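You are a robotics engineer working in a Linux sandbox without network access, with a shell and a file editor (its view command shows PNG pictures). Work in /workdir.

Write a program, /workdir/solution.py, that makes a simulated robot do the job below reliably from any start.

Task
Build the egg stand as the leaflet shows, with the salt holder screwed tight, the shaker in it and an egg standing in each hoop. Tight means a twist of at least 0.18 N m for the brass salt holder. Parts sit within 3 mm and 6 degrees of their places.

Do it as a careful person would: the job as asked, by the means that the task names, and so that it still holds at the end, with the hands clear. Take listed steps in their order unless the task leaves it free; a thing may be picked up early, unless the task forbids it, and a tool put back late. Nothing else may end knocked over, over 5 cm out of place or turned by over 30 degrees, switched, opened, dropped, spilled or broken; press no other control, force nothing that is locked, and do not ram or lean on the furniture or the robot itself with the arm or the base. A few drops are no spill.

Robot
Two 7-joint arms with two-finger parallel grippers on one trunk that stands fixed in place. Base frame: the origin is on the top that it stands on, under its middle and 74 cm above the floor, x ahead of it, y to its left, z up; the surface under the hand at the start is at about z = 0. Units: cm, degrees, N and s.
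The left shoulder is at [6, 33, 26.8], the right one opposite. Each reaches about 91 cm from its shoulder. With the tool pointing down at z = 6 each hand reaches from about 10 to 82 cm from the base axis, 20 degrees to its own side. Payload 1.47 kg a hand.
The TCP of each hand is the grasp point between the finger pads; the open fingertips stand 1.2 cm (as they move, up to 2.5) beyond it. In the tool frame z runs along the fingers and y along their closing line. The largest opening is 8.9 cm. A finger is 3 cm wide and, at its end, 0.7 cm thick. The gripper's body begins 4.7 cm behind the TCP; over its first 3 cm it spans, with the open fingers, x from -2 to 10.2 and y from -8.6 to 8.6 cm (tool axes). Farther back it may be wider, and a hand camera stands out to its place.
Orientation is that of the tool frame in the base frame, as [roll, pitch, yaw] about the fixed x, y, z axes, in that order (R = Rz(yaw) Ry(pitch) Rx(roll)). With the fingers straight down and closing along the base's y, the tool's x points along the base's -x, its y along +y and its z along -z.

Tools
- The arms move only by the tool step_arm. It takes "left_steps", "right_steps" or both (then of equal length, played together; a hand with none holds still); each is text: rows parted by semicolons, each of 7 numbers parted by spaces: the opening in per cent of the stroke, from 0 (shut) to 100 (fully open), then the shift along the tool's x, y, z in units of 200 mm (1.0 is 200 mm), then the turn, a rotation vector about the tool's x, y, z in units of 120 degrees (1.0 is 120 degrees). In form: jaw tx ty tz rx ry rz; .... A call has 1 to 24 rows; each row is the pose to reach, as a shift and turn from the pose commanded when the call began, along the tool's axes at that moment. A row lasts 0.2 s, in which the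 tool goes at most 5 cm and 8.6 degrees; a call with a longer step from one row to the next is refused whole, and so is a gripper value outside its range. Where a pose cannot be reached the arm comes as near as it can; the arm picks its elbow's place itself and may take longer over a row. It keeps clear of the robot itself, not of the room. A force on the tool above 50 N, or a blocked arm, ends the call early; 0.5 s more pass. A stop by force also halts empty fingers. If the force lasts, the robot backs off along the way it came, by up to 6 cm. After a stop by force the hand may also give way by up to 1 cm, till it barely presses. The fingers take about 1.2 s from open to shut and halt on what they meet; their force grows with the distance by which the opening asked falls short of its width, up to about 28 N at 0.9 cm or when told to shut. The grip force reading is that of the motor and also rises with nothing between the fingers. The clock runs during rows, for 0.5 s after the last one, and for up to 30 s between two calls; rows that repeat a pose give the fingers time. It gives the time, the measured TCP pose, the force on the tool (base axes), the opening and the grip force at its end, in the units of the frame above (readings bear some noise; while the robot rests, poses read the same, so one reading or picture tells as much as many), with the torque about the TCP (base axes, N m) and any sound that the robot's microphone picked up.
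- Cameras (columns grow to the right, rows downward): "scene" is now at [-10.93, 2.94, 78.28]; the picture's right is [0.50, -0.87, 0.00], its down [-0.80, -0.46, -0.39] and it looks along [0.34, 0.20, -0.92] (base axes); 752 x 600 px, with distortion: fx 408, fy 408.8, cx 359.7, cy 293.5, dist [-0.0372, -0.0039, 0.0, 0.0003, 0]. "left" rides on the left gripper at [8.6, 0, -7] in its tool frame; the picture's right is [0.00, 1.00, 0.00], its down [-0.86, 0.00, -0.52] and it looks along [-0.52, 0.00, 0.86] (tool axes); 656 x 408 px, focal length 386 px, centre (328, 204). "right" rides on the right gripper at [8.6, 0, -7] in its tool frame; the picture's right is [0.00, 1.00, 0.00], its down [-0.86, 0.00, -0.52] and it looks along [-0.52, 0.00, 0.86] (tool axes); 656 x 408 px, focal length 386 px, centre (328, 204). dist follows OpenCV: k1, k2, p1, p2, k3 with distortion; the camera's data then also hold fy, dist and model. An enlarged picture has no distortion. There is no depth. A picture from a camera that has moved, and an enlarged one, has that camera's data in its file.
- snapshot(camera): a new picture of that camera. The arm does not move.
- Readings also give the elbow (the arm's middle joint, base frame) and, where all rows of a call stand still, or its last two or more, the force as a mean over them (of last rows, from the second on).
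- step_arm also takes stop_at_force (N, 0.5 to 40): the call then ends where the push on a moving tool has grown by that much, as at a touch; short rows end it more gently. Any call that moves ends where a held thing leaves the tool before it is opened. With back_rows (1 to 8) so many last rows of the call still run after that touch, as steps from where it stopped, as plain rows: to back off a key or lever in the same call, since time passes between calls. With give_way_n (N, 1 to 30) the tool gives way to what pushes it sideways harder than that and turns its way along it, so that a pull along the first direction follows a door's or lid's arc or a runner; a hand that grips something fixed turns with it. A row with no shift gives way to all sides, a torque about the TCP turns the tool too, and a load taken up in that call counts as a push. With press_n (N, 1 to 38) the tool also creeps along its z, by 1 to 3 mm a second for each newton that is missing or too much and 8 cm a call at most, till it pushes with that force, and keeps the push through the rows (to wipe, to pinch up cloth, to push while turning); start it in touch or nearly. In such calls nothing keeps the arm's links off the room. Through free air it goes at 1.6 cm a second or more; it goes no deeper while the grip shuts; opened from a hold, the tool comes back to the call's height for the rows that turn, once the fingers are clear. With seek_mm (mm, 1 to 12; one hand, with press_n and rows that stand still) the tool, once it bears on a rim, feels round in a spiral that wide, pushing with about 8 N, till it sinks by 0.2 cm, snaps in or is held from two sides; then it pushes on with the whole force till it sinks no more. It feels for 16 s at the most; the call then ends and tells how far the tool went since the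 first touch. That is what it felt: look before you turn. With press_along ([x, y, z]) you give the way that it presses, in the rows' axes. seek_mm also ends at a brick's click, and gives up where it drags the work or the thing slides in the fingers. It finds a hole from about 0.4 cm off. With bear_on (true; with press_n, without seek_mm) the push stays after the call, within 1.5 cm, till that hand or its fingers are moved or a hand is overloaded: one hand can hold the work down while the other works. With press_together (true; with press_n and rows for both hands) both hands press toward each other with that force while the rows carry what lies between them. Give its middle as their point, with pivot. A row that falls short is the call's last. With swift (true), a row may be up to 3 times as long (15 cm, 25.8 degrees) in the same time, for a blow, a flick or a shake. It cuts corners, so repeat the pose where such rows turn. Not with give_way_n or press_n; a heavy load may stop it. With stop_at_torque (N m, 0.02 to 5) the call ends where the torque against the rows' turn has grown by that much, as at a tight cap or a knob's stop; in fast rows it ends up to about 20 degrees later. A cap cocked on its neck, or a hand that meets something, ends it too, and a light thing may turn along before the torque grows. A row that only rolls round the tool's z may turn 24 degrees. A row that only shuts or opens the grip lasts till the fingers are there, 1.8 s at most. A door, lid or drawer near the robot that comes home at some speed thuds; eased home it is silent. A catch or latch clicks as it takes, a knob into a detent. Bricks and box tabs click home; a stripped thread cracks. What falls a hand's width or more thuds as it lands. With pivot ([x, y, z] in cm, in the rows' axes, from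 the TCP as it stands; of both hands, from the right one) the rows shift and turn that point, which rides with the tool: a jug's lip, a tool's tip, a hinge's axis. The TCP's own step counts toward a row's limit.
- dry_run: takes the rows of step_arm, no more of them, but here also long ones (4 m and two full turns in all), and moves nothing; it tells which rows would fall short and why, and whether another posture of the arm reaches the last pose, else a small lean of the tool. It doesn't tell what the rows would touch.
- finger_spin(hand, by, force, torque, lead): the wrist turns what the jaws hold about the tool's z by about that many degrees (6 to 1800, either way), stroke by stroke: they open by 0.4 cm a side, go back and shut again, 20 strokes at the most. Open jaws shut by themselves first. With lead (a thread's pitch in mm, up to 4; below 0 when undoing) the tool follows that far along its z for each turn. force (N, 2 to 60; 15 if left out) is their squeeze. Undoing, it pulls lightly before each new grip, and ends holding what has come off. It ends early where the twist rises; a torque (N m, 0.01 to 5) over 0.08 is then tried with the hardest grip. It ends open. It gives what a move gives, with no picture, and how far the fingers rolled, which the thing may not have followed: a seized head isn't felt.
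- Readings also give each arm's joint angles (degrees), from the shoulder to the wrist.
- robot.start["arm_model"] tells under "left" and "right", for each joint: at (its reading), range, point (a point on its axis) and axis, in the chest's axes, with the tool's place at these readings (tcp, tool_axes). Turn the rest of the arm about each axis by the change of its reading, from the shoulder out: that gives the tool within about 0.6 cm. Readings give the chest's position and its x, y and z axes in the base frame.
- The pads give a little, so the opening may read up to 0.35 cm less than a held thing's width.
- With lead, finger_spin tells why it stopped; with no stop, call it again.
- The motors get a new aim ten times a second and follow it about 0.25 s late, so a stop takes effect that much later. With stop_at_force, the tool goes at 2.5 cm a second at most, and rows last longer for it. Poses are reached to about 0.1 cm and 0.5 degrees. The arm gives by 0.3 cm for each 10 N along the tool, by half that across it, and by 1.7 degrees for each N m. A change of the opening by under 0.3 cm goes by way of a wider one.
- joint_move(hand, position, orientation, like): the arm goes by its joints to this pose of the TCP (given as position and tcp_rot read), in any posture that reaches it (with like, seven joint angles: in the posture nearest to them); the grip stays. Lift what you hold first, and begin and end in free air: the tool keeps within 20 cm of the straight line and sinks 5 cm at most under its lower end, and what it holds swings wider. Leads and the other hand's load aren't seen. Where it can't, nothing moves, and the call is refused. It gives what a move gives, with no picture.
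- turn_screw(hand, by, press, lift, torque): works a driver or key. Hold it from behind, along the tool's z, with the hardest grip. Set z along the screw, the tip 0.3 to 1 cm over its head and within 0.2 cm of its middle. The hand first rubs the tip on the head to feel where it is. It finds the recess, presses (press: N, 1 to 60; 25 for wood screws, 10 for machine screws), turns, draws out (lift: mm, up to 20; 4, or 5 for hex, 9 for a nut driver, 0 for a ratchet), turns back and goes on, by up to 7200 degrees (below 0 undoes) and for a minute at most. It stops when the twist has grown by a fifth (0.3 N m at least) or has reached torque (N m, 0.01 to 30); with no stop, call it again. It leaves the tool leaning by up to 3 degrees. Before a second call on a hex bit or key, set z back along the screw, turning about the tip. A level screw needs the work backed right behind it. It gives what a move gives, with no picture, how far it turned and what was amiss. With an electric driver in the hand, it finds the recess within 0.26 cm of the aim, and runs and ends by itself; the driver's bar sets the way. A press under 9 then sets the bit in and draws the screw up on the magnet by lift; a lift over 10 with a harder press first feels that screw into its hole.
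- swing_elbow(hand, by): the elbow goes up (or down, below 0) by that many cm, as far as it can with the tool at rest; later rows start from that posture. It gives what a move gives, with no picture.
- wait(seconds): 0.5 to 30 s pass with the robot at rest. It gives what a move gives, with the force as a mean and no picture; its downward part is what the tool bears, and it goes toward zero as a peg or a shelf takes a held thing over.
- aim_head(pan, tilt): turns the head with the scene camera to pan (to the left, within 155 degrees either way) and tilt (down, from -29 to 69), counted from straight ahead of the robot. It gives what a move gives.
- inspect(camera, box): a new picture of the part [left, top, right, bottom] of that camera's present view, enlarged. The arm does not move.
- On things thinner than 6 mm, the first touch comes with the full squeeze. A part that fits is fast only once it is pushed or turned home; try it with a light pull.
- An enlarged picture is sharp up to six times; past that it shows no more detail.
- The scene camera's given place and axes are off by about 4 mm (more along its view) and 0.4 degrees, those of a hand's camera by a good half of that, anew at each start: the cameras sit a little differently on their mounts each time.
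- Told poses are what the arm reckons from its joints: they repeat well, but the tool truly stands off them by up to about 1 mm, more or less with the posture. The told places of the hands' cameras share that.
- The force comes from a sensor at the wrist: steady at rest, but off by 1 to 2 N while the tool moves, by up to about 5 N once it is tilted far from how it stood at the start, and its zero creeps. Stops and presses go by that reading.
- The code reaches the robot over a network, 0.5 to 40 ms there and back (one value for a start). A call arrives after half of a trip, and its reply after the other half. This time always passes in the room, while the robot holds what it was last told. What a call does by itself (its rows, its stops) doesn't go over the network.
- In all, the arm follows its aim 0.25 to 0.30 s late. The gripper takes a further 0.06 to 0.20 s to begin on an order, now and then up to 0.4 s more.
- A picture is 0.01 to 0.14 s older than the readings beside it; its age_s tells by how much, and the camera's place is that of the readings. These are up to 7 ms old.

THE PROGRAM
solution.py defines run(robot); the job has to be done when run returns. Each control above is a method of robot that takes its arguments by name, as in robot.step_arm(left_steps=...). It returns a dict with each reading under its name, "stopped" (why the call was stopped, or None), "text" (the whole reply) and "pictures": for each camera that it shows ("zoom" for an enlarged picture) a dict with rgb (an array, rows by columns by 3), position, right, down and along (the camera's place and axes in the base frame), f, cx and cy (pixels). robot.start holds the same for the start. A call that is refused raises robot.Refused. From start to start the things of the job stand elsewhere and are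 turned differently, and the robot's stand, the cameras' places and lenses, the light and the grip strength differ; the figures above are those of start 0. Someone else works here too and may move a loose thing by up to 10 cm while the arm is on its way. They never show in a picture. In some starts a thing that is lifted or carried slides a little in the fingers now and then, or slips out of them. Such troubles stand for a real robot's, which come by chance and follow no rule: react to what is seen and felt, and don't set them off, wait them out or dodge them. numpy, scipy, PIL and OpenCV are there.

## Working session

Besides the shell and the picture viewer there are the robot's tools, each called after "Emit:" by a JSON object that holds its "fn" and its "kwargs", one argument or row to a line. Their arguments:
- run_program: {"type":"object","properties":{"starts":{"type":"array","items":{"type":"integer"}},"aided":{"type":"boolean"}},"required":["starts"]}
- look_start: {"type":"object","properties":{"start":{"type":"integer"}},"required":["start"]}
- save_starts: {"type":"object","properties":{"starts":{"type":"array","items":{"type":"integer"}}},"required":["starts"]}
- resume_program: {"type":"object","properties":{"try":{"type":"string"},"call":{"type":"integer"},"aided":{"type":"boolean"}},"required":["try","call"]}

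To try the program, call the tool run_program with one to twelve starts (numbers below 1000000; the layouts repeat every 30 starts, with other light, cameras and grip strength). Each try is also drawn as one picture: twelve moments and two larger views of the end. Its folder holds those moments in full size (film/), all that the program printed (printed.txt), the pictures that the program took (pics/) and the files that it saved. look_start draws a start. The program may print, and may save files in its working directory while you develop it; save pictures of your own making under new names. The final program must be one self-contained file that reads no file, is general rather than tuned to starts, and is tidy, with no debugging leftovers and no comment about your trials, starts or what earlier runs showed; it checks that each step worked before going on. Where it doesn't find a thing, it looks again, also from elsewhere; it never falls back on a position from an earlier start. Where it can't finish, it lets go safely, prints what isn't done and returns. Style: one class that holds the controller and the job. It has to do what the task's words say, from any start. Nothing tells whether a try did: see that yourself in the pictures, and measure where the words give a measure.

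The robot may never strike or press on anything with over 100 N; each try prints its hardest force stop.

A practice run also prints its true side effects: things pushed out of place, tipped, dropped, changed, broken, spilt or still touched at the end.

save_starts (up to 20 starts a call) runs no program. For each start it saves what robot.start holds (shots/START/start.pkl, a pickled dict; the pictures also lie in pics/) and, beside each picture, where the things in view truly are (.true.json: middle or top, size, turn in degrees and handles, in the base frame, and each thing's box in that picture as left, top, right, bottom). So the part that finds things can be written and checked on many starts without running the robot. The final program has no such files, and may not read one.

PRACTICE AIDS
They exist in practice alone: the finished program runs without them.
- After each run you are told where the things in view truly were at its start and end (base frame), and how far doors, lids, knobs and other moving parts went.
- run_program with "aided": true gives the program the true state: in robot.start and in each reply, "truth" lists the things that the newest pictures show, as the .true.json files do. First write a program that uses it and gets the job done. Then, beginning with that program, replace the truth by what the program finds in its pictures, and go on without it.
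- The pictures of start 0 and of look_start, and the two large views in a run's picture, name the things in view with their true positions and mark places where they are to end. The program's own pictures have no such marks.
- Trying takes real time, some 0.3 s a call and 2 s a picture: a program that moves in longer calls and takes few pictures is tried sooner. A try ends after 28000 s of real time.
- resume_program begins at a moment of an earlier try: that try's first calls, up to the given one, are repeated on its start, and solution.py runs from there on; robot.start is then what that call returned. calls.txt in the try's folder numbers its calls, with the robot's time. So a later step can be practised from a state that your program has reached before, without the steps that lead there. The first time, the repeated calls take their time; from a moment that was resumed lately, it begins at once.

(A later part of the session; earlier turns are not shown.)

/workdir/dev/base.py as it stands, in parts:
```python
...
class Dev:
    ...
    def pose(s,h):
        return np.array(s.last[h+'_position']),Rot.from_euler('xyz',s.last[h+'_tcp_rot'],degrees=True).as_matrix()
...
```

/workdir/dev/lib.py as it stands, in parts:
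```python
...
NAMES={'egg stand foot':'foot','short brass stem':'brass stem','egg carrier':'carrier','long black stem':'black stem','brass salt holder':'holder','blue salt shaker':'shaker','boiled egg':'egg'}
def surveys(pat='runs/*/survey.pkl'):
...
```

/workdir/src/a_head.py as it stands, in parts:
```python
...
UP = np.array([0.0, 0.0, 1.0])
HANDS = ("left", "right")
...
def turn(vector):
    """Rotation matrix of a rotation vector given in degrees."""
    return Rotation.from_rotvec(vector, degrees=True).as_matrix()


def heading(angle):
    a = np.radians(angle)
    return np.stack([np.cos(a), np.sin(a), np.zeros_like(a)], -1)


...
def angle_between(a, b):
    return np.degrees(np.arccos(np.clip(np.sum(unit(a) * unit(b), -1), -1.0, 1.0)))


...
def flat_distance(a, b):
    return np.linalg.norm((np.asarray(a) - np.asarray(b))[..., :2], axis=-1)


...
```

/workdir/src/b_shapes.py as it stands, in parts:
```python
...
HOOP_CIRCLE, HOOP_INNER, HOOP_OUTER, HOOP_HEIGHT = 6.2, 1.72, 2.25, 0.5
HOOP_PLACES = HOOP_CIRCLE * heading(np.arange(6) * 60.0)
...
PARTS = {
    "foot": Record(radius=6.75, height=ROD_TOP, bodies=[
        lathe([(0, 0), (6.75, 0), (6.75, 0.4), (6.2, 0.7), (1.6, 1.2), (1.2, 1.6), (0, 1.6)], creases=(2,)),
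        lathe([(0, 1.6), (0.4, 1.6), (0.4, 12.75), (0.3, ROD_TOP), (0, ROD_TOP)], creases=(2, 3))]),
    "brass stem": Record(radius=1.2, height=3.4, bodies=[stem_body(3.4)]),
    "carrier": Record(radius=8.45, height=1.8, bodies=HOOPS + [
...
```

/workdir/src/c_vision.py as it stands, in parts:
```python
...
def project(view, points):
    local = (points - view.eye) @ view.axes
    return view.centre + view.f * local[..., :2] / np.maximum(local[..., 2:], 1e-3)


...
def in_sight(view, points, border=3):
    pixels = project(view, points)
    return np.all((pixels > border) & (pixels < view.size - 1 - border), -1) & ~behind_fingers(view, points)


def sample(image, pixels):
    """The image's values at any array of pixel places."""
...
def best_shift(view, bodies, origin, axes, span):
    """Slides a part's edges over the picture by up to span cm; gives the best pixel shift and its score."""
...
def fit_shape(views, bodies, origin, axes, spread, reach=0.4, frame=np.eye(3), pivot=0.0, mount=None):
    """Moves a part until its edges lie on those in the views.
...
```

View /workdir/view/a.png

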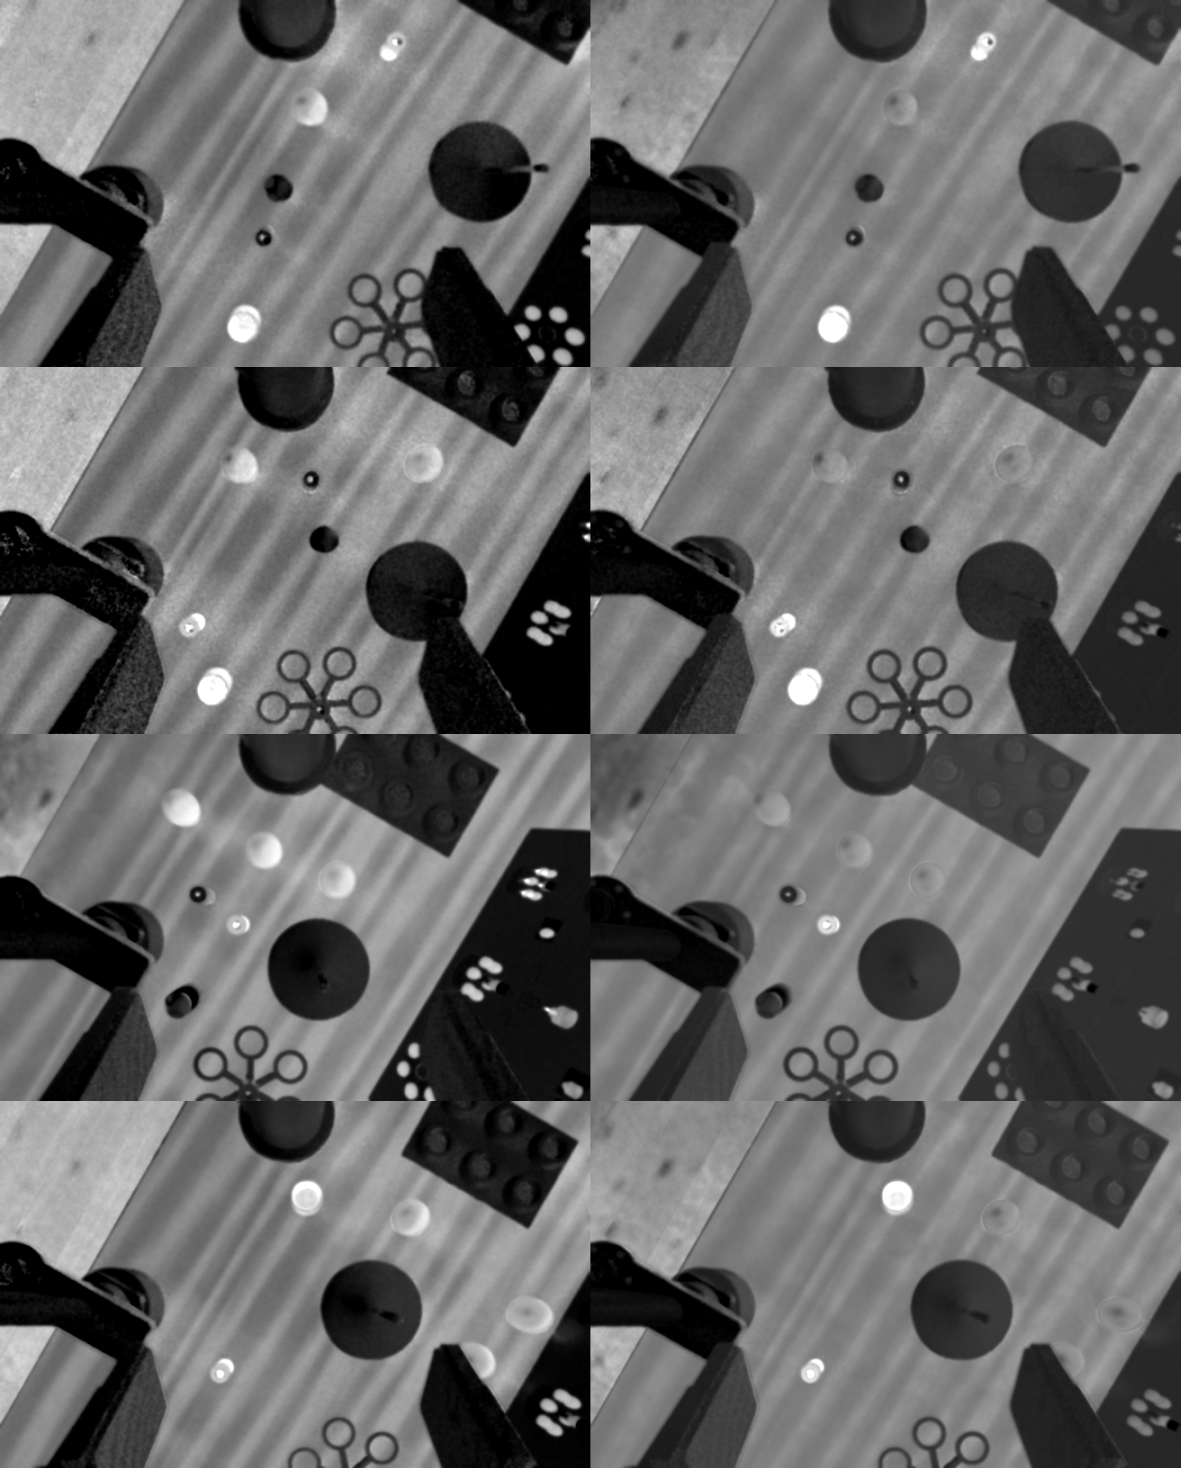

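```bash
cd /workdir
cat > src/d_detect.py <<'EOF'


# ---------------------------------------------------------------- finding things

LEAFLET_WIDTH, LEAFLET_DEPTH, LEAFLET_HEIGHT, LEAFLET_LEAN = 42.0, 19.3, 26.5, 14.1
SHOULDERS = np.array([[6.0, 33.0, 0.0], [6.0, -33.0, 0.0]])
MAP_CELL = 0.25
MAP = np.stack(np.meshgrid(np.arange(-14, 76, MAP_CELL), np.arange(-75, 90, MAP_CELL), [0.0], indexing="ij"), -1)[:, :, 0]
COLOUR_OF = {"egg": "shell", "brass stem": "brass", "holder": "brass", "black stem": "dark", "shaker": "steel",
             "foot": "steel", "carrier": "steel"}


def ramp(x, start, end):
    return np.clip((x - start) / (end - start), 0.0, 1.0)


def disc(outer, inner=-1.0):
    """An averaging kernel on the map: a disc or a ring."""
    steps = np.arange(-int(outer / MAP_CELL), int(outer / MAP_CELL) + 1) * MAP_CELL
    radius = np.hypot(*np.meshgrid(steps, steps))
    kernel = ((radius <= outer) & (radius > inner)).astype(np.float32)
    return kernel / kernel.sum()


def chroma(view):
    """Per pixel: log red over green, log green over blue, log green."""
    level = np.log(cv2.GaussianBlur(view.rgb.astype(np.float32), (0, 0), 1.0) + 4)
    return np.stack([level[..., 0] - level[..., 1], level[..., 1] - level[..., 2], level[..., 1]], -1)


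def table_colour(views):
    """The wood's chroma as one camera sees it."""
    points = MAP[::6, ::6].reshape(-1, 3)
    points = points[(points[:, 0] > 0) & (points[:, 0] < 50)]
    seen = np.concatenate([sample(chroma(v), project(v, points[in_sight(v, points)])) for v in views])
    return np.median(seen[seen[:, 1] > np.median(seen[:, 1]) - 0.15], 0)


def paint(view, wood):
    """Adds to a view how much each pixel looks like each material."""
    red, yellow, level = np.moveaxis(chroma(view) - wood.astype(np.float32), -1, 0)
    hue = cv2.GaussianBlur(red - 0.55 * yellow, (0, 0), 1.0)
    plain = (np.abs(hue) < 0.045) & (np.abs(yellow) < 0.18)
    if plain.mean() > 0.2:
        hue -= np.median(hue[plain])
    table = ramp(np.abs(hue), 0.06, 0.03) * ramp(yellow, -0.22, -0.13) * ramp(yellow, 0.28, 0.16)
    weight, weighted = (cv2.blur(m, (61, 61)) for m in (table + 1e-3, table * level))
    light = level - weighted / weight
    view.colours = {
        "table": table * ramp(light, -0.9, -0.6),
        "shell": ramp(hue, 0.025, 0.06) * ramp(hue, 0.3, 0.2) * ramp(yellow, -0.25, -0.15) * ramp(light, -1.2, -0.8),
        "brass": ramp(yellow, 0.14, 0.28) * ramp(hue, 0.06, 0.0) * ramp(red - 0.1 * yellow, -0.05, 0.02),
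        "steel": ramp(yellow, -0.11, -0.22) * ramp(hue, 0.16, 0.1),
        "dark": ramp(light, -0.25, -0.6) * ramp(yellow, 0.35, 0.15) * ramp(hue, 0.15, 0.09)}


def leaflet_corners(leaflet):
    section = [(0, 0), (LEAFLET_DEPTH, 0), (LEAFLET_LEAN, LEAFLET_HEIGHT)]
    corners = [(back, side * LEAFLET_WIDTH / 2, z) for back, z in section for side in (1, -1)]
    return leaflet.origin + np.array(corners) @ leaflet.axes.T


def seen_map(view, colour, z, leaflet=None):
    """One material's share over the map at height z, and where the view shows that map."""
    points = MAP + z * UP
    coarse = in_sight(view, points[::2, ::2]).astype(np.uint8)
    valid = cv2.resize(coarse, MAP.shape[1::-1], interpolation=cv2.INTER_NEAREST) > 0
    pixels = project(view, points)
    if leaflet is not None:
        corners = leaflet_corners(leaflet)
        if np.all((corners - view.eye) @ view.axes[:, 2] > 1.0):
            cover = np.zeros(view.size[::-1], np.float32)
            cv2.fillConvexPoly(cover, cv2.convexHull(project(view, corners).astype(np.int32)), 1.0)
            valid &= sample(cover, pixels) < 0.5
        back, side, _ = np.moveaxis((points - leaflet.origin) @ leaflet.axes, -1, 0)
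        valid &= (back < 0) | (np.abs(side) > LEAFLET_WIDTH / 2)
    return sample(view.colours[colour], pixels) * valid, valid


def peaks(score, least, apart, most):
    """The highest places of a score over the map, as (score, place)."""
    top = (score >= ndimage.maximum_filter(score, int(2 * apart / MAP_CELL) + 1)) & (score > least)
    found = []
    for value, place in sorted(zip(score[top], MAP[top]), key=lambda item: -item[0]):
        if len(found) < most and all(flat_distance(place, other) > apart for _, other in found):
            found.append((float(value), place))
    return found


def on_robot(places):
    near_arm = flat_distance(places[..., None, :], SHOULDERS).min(-1) < 6.5
    return near_arm | (flat_distance(places, np.zeros(3)) < 5.2)


def pooled_map(views, colour, z, leaflet=None):
    shares, valid = (np.array(a) for a in zip(*(seen_map(view, colour, z, leaflet) for view in views)))
    return (shares.sum(0) / valid.sum(0).clip(1)).astype(np.float32), valid.any(0)


def bare_table(views):
    """Where any view shows the table's wood, and where any view looks at all."""
    shares, valid = (np.array(a) for a in zip(*(seen_map(view, "table", 0.0) for view in views)))
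    return shares.max(0), valid.any(0)


def find_leaflet(views, near):
    """The leaflet nearest to a place, found by its lower front edge and two ends."""
    bare, seen = bare_table(views)
    signed = ((0.5 - bare) * seen).astype(np.float32)
    steps = np.arange(-100, 101) * MAP_CELL
    grid = np.stack(np.meshgrid(steps, steps, [0.0], indexing="ij"), -1)[:, :, 0]
    best = (0.0, None)
    for yaw in np.arange(-20.0, 21.0, 2.0):
        back, side, _ = np.moveaxis(grid @ turn(yaw * UP), -1, 0)
        inside = (back > 0) & (back < 3) & (np.abs(side) < LEAFLET_WIDTH / 2)
        around = (back > -2) & (back < 3) & (np.abs(side) < LEAFLET_WIDTH / 2 + 2) & ~inside
        score = cv2.filter2D(signed, -1, (inside / inside.sum() - around / around.sum()).astype(np.float32))
        for value, place in peaks(score * (flat_distance(MAP, near) < 42), 0.5, 10.0, 1):
            if value > best[0]:
                best = (value, Record(origin=place, axes=turn(yaw * UP)))
    return best[1]


def candidates(views, kind, leaflet):
    """Places on the table where the colours suggest a part of this kind, each with a yaw."""
    part, colour = PARTS[kind], COLOUR_OF[kind]
    if kind == "foot":
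        share, _ = pooled_map(views, colour, 0.5, leaflet)
        score = cv2.filter2D(share, -1, disc(6.4)) - cv2.filter2D(share, -1, disc(8.2, 7.1))
        return [(place, 0.0) for _, place in peaks(score * ~on_robot(MAP), 0.35, 6.0, 3)]
    if kind == "carrier":
        share, _ = pooled_map(views, colour, HOOP_HEIGHT, leaflet)
        hoop = cv2.filter2D(share, -1, disc(HOOP_OUTER, HOOP_INNER)) - cv2.filter2D(share, -1, disc(1.3))
        yaws = np.arange(0.0, 60.0, 3.0)
        scores = np.array([np.mean([np.roll(hoop, -np.round(p[:2] / MAP_CELL).astype(int), (0, 1))
                                    for p in HOOP_PLACES @ turn(yaw * UP).T], 0) for yaw in yaws])
        return [(place, yaws[scores[(slice(None), *map_cell(place))].argmax()])
                for _, place in peaks(scores.max(0), 0.15, 6.0, 2)]
    found = []
    for view in views:
        share, valid = seen_map(view, colour, part.height / 2, leaflet)
        score = (cv2.filter2D(share, -1, disc(0.9 * part.radius))
                 - cv2.filter2D(share, -1, disc(2 * part.radius + 0.8, 1.4 * part.radius + 0.4)))
        found += peaks(score * valid * ~on_robot(MAP), 0.3, part.radius, 8 if kind == "egg" else 4)
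    places = []
    for _, place in sorted(found, key=lambda item: -item[0]):
        if all(flat_distance(place, other) > 0.8 * part.radius for other in places):
            places.append(place)
    return [(place, 0.0) for place in places[:20 if kind == "egg" else 8]]


def map_cell(places):
    cells = np.round((places[..., :2] - MAP[0, 0, :2]) / MAP_CELL).astype(int)
    return tuple(np.moveaxis(cells.clip(0, np.array(MAP.shape[:2]) - 1), -1, 0))


def middle_of(thing):
    return thing.origin + thing.axes[:, 2] * PARTS[thing.kind].height / 2


def tilt_of(thing):
    return float(angle_between(thing.axes[:, 2], UP))


def colour_match(view, thing):
    """How well a view's colours bear a thing out (0 to 1), and how much bare table shows in its place."""
    part, share = PARTS[thing.kind], view.colours[COLOUR_OF[thing.kind]]
    ring = heading(np.arange(12) * 30.0)
    if thing.kind == "carrier":
        inner = (HOOP_PLACES[:, None] + ring * (HOOP_INNER + HOOP_OUTER) / 2).reshape(-1, 3) + HOOP_HEIGHT * UP
    elif thing.kind == "foot":
        inner = np.concatenate([ring * r + UP for r in (3.0, 5.5)])
    else:
        inner = np.concatenate([ring * 0.6 * part.radius + UP * t * part.height for t in (0.3, 0.5, 0.7)])
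    inner = thing.origin + inner @ thing.axes.T
    shown = in_sight(view, inner)
    if shown.mean() < 0.6:
        return None
    pixels = project(view, inner[shown])
    return float(sample(share, pixels).mean()), float(sample(view.colours["table"], pixels).mean())


def resting_poses(kind, place, yaw):
    """The ways a part can rest with its middle over a place: standing first, then lying or upside down."""
    part = PARTS[kind]
    poses = [(turn(yaw * UP), part.height / 2)]
    if kind not in ("foot", "carrier"):
        lean = {"egg": 93.0}.get(kind, 90.0)
        ways = np.arange(0.0, 180.0 if "stem" in kind else 360.0, 30.0)
        poses += [(turn(way * UP) @ turn([0.0, lean, 0.0]), part.radius) for way in ways]
    if kind == "holder":
        poses.append((turn([180.0, 0.0, 0.0]), part.height / 2))
    return [Record(kind=kind, origin=np.array([*place[:2], z]) - axes[:, 2] * part.height / 2, axes=axes)
            for axes, z in poses]


def settle(views, thing, reach, free=False):
    """Fits a resting thing to the views; it keeps its height and lean unless free."""
    part = PARTS[thing.kind]
    spin = 10.0 if thing.kind == "carrier" or 5.0 < tilt_of(thing) < 175.0 else 0.0
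    spread = [1.0, 1.0, 0.5, 20.0, 20.0, 20.0] if free else [1.0, 1.0, 0.08, 0.0, 0.0, spin]
    origin, axes, support = fit_shape(views, part.bodies, thing.origin, thing.axes, spread, reach,
                                      pivot=part.height / 2)
    return Record(kind=thing.kind, origin=origin, axes=axes, support=support)


def recognise(views, kind, place, yaw):
    """The best resting pose of this kind of part near a place, with a score; None if the views deny it."""
    poses = resting_poses(kind, place, yaw)
    matches = [(view, colour_match(view, poses[0])) for view in views]
    matches = [(view, *match) for view, match in matches if match]
    showing = [view for view, share, _ in sorted(matches, key=lambda m: -m[1]) if share > 0.3][:3]
    if not showing or sum(table > 0.8 for _, _, table in matches) >= len(showing):
        return None

    def judged(pose, reach):
        thing = settle(showing, pose, reach)
        shares = [colour_match(view, thing) for view in showing]
        thing.score = thing.support * math.sqrt(np.mean([share[0] if share else 0.0 for share in shares]))
        return thing

    best = judged(poses[0], 0.6)
    if best.score < 0.7:
        others = sorted(poses[1:], key=lambda pose: -sum(best_shift(v, PARTS[kind].bodies, pose.origin, pose.axes, 0.5)[1]
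                                                         for v in showing))
        for other in (judged(pose, 0.6) for pose in others[:2]):
            best = other if other.score > best.score + (0.05 if tilt_of(best) < 1.0 else 0.0) else best
    best.sightings = len(showing)
    return best


def find_things(views, kinds, leaflet):
    """All likely parts of these kinds in painted views, the surest first."""
    found = [recognise(views, kind, place, yaw) for kind in kinds for place, yaw in candidates(views, kind, leaflet)]
    things = []
    for thing in sorted((t for t in found if t is not None and t.score > 0.25), key=lambda t: -t.score):
        room = min(PARTS[thing.kind].radius, 2.2)
        if all(flat_distance(middle_of(thing), middle_of(other)) > 0.8 * (room + min(PARTS[other.kind].radius, 2.2))
               for other in things):
            things.append(thing)
    return things
EOF
sed -i '/^LEAFLET_WIDTH, LEAFLET_DEPTH/,+2d' src/e_motion.py
sed -i 's/lathe(\[(0, 0), (6.75, 0), (6.75, 0.4), (6.2, 0.7), (1.6, 1.2), (1.2, 1.6), (0, 1.6)\], creases=(2,)),/lathe([(0, 0), (6.75, 0), (6.75, 0.35), (0, 1.5)], creases=(2,)),/; s/lathe(\[(0, 1.6), (0.4, 1.6), (0.4, 12.75)/lathe([(0, 2.0), (0.4, 2.0), (0.4, 12.75)/' src/b_shapes.py
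cat > dev/t6.py <<'EOF'
exec(open('dev/lib.py').read())
import time
only=[int(a) for a in sys.argv[1:]]
for s,vs,T,d in surveys():
    if only and s not in only: continue
    t0=time.time()
    for h in HANDS:
        w=table_colour([v for v in vs if v.hand==h])
        for v in vs:
            if v.hand==h: paint(v,w)
    foot=find_things(vs,['foot'],None)[0]; lf=find_leaflet(vs,foot.origin); t1=time.time()
    L=[t for t in T if t['name']=='egg stand leaflet'][0]; o=np.array([*L['centre'][:2],0])-9.65*heading(L['yaw']+90.)
    th=find_things(vs,list(PARTS),lf); out=[]; bad=[]; hit=[]
    for x in th:
        m=[t for t in T if NAMES.get(t['name'])==x.kind and flat_distance(t['centre'],middle_of(x))<1.5]
        if m:
            hit.append(m[0]); e=flat_distance(m[0]['centre'],middle_of(x))
            out.append(f"{x.kind[:5]}{x.score:.2f}"+(f"(e{e:.1f})" if e>0.5 else '')+(f"(T{tilt_of(x):.0f}/{m[0]['tilt']})" if abs(tilt_of(x)-m[0]['tilt'])>10 else ''))
        else: bad.append(f"{x.kind}{x.score:.2f}@{middle_of(x)[0]:.0f},{middle_of(x)[1]:.0f}n{x.sightings}")
    miss=[(t['name'],t['centre']) for t in T if t['name'] in NAMES and not any(t is u for u in hit)]
    print(s,'lf',np.round((lf.origin-o)[:2],1),f'{t1-t0:.0f}+{time.time()-t1:.0f}s',' '.join(out),'\n    FALSE',bad,'MISS',miss)
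EOF
python3 dev/t6.py
```

```text
17 lf [-0.2 -0.2] 2+14s egg0.91 egg0.87 egg0.86 egg0.85 egg0.83 brass0.81 egg0.80 foot0.80 shake0.80 black0.69 carri0.62 
    FALSE ['black stem0.60@25,56n2', 'brass stem0.60@26,-48n1', 'brass stem0.54@21,-5n3', 'black stem0.52@25,50n2', 'black stem0.49@32,56n2', 'black stem0.47@24,-57n1', 'egg0.46@27,-45n1', 'egg0.39@27,-52n1', 'black stem0.33@38,49n3', 'egg0.29@27,-41n2', 'shaker0.26@8,-27n2', 'brass stem0.26@-8,2n1'] MISS [('brass salt holder', [21.7, -5.0, 1.8])]
4 lf [-0.2 -0.2] 2+16s shake0.87 egg0.85 egg0.84 foot0.80 egg0.79 black0.78 carri0.76 egg0.63 egg0.62(e0.7)(T93/0) egg0.62(e0.7)(T93/0) brass0.56 
    FALSE ['brass stem0.66@20,-54n1', 'egg0.56@23,-46n1', 'black stem0.52@27,45n2', 'black stem0.49@20,51n2', 'black stem0.49@20,45n2', 'egg0.49@23,-57n1', 'brass stem0.48@18,-6n3', 'egg0.48@21,-50n1', 'black stem0.37@27,52n2', 'black stem0.29@33,43n2', 'foot0.27@23,47n2'] MISS [('brass salt holder', [17.9, -6.2, 1.8])]
30 lf [-0.1  0. ] 3+17s carri0.97 egg0.95 egg0.90 egg0.90 egg0.79 egg0.74 foot0.70 shake0.69 egg0.68 brass0.64 black0.42(e0.8) 
    FALSE ['brass stem0.57@10,-12n2', 'black stem0.51@22,42n3', 'black stem0.46@28,42n2', 'black stem0.40@21,35n2', 'shaker0.39@76,55n1', 'black stem0.39@28,35n3', 'egg0.38@77,-51n1', 'egg0.37@17,-55n1', 'black stem0.36@15,41n2', 'shaker0.34@76,69n1', 'egg0.29@6,71n1', 'foot0.28@26,38n3'] MISS [('brass salt holder', [9.8, -12.1, 1.8])]
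31 lf [-0.4 -0.1] 3+16s egg0.98 carri0.95 egg0.95 egg0.94 egg0.91 black0.87 egg0.86 shake0.86 foot0.83 egg0.83 brass0.80 holde0.58 
    FALSE ['holder0.74@26,-58n1', 'black stem0.51@25,46n2', 'egg0.47@26,-54n1', 'black stem0.46@25,40n3', 'black stem0.41@38,39n3', 'egg0.39@28,-50n1', 'black stem0.37@38,46n1', 'black stem0.35@32,40n3', 'brass stem0.33@-8,-23n1', 'shaker0.31@39,49n2', 'brass stem0.27@43,-42n1'] MISS []
32 lf [ 0.  -0.2] 3+14s egg0.98 egg0.97 egg0.97 foot0.95 egg0.95 egg0.88 carri0.88 egg0.88 black0.71 shake0.70 brass0.66 holde0.54 
    FALSE ['black stem0.63@32,47n2', 'brass stem0.50@26,-58n1', 'black stem0.46@25,47n2', 'egg0.42@27,-55n1', 'black stem0.39@39,46n2', 'black stem0.38@25,40n3', 'egg0.36@27,-50n1', 'black stem0.35@39,40n3', 'black stem0.35@33,40n3', 'egg0.33@-9,-3n1', 'egg0.28@74,60n1', 'foot0.28@28,43n2', 'egg0.27@9,77n1', 'shaker0.26@39,49n2'] MISS []
33 lf [ 0.5 -0. ] 2+13s egg0.93 carri0.91(e0.6) egg0.90(e0.5) foot0.80(e0.5) brass0.76 black0.73(e0.6) shake0.72 egg0.71 egg0.60(e1.2) holde0.60(e0.6) egg0.56 egg0.48 
    FALSE ['black stem0.55@32,19n2', 'shaker0.49@37,-57n1', 'black stem0.47@32,26n3', 'black stem0.47@40,-58n1', 'black stem0.45@25,19n2', 'black stem0.44@25,26n2', 'shaker0.40@43,-57n1', 'shaker0.39@41,16n2', 'black stem0.35@38,26n3', 'foot0.33@37,23n2', 'foot0.28@28,23n2', 'egg0.27@74,52n1', 'shaker0.26@8,-27n3', 'egg0.26@-9,-4n1'] MISS []
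35 lf [0.  0.2] 2+14s egg0.97 egg0.91 shake0.91 egg0.91 egg0.90 carri0.89 egg0.88 foot0.81 black0.71 egg0.67 brass0.63 holde0.58 
    FALSE ['black stem0.52@33,20n2', 'black stem0.50@33,26n3', 'black stem0.46@26,27n2', 'black stem0.44@26,20n2', 'black stem0.44@40,25n3', 'foot0.31@37,22n2', 'shaker0.29@37,-57n1', 'shaker0.26@4,39n1', 'egg0.25@75,52n1'] MISS []
36 lf [-0.2  0.2] 2+16s shake0.98 egg0.94 egg0.93 egg0.93 egg0.92 foot0.88 egg0.88 egg0.83 carri0.70 brass0.59 black0.53 holde0.52 
    FALSE ['brass stem0.61@26,-48n1', 'black stem0.57@25,56n2', 'black stem0.55@25,50n2', 'egg0.49@27,-45n1', 'black stem0.45@32,57n2', 'black stem0.43@24,-57n1', 'black stem0.42@38,50n2', 'egg0.41@27,-52n1', 'egg0.38@27,-40n2', 'shaker0.34@37,-27n3', 'brass stem0.32@-8,1n1', 'brass stem0.31@-7,-23n1', 'shaker0.25@42,-27n3', 'foot0.25@27,53n2'] MISS []
37 lf [0.2 0.2] 2+17s egg0.94 carri0.93 shake0.91 foot0.90 egg0.90 egg0.86 egg0.82 black0.82 egg0.77 egg0.72(e0.6)(T93/40) holde0.67 brass0.41(e1.1) 
    FALSE ['shaker0.50@31,-53n1', 'black stem0.48@25,30n2', 'black stem0.46@39,30n3', 'black stem0.45@32,30n3', 'black stem0.43@25,37n2', 'black stem0.42@33,37n3', 'egg0.41@-8,-3n1', 'black stem0.35@39,37n3', 'egg0.34@-8,3n1', 'shaker0.31@28,39n3', 'foot0.25@59,-56n1'] MISS []
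38 lf [-0.2  0. ] 2+17s egg0.93 egg0.93 shake0.89 egg0.84 foot0.84 egg0.79 carri0.74 black0.72 egg0.69 brass0.59(T90/0) egg0.58(e0.6) holde0.53 
    FALSE ['holder0.60@21,-54n1', 'black stem0.50@26,52n2', 'egg0.48@23,-46n1', 'black stem0.47@72,-46n1', 'black stem0.45@20,51n2', 'black stem0.41@26,44n3', 'black stem0.39@20,45n2', 'egg0.38@22,-50n1', 'egg0.37@22,-57n1', 'shaker0.30@37,-33n2', 'foot0.29@22,48n2', 'egg0.28@7,81n1'] MISS []
39 lf [0.1 0. ] 3+16s carri0.93 egg0.91 egg0.86 egg0.82 brass0.78 egg0.76 foot0.74 egg0.70 egg0.66 shake0.55 holde0.52 black0.42(e1.2) 
    FALSE ['shaker0.44@76,69n1', 'black stem0.43@23,28n2', 'black stem0.40@16,35n2', 'black stem0.38@30,34n3', 'black stem0.38@30,27n3', 'black stem0.36@24,35n2', 'black stem0.33@75,-49n1', 'shaker0.32@76,52n1', 'shaker0.31@76,33n1'] MISS []
40 lf [0.1 0.1] 2+18s egg0.97 carri0.95 egg0.92 egg0.91 egg0.90 egg0.89 shake0.84 foot0.82 brass0.78 black0.76 egg0.64(T93/0) 
    FALSE ['brass stem0.63@18,3n2', 'black stem0.59@25,56n2', 'brass stem0.58@26,-49n1', 'black stem0.53@32,56n2', 'black stem0.51@25,49n2', 'black stem0.51@32,49n1', 'egg0.48@27,-45n1', 'egg0.46@27,-41n2', 'egg0.42@27,-52n1', 'black stem0.39@24,-57n1', 'brass stem0.37@-8,1n1', 'shaker0.33@37,-27n3', 'foot0.29@27,53n2', 'egg0.25@74,64n1'] MISS [('brass salt holder', [17.8, 2.9, 1.8])]
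41 lf [ 0.2 -0.2] 3+19s egg0.96 carri0.93 egg0.93 egg0.91 egg0.90 egg0.90 egg0.86 brass0.81 foot0.70 shake0.65 black0.42(e0.7) 
    FALSE ['brass stem0.64@22,13n2', 'black stem0.51@39,37n3', 'black stem0.50@25,36n2', 'black stem0.47@25,29n2', 'black stem0.45@39,29n3', 'black stem0.43@33,29n3', 'black stem0.40@32,36n3', 'shaker0.40@30,-54n1', 'egg0.35@-8,-3n1', 'egg0.29@-8,2n1'] MISS [('brass salt holder', [21.8, 13.1, 1.8])]
42 lf [0.2 0. ] 2+19s egg0.92 egg0.88 carri0.88 shake0.85 egg0.81 egg0.78 foot0.74 brass0.71 black0.66 egg0.59(e0.6) holde0.55 egg0.53 
    FALSE ['black stem0.56@25,16n2', 'black stem0.46@4,48n1', 'black stem0.46@32,17n3', 'black stem0.41@25,10n3', 'black stem0.40@32,10n3', 'black stem0.36@38,10n3', 'egg0.36@-7,-3n1', 'foot0.29@28,13n3', 'foot0.29@37,13n3', 'shaker0.28@12,-27n1', 'egg0.27@-3,50n1'] MISS []
```

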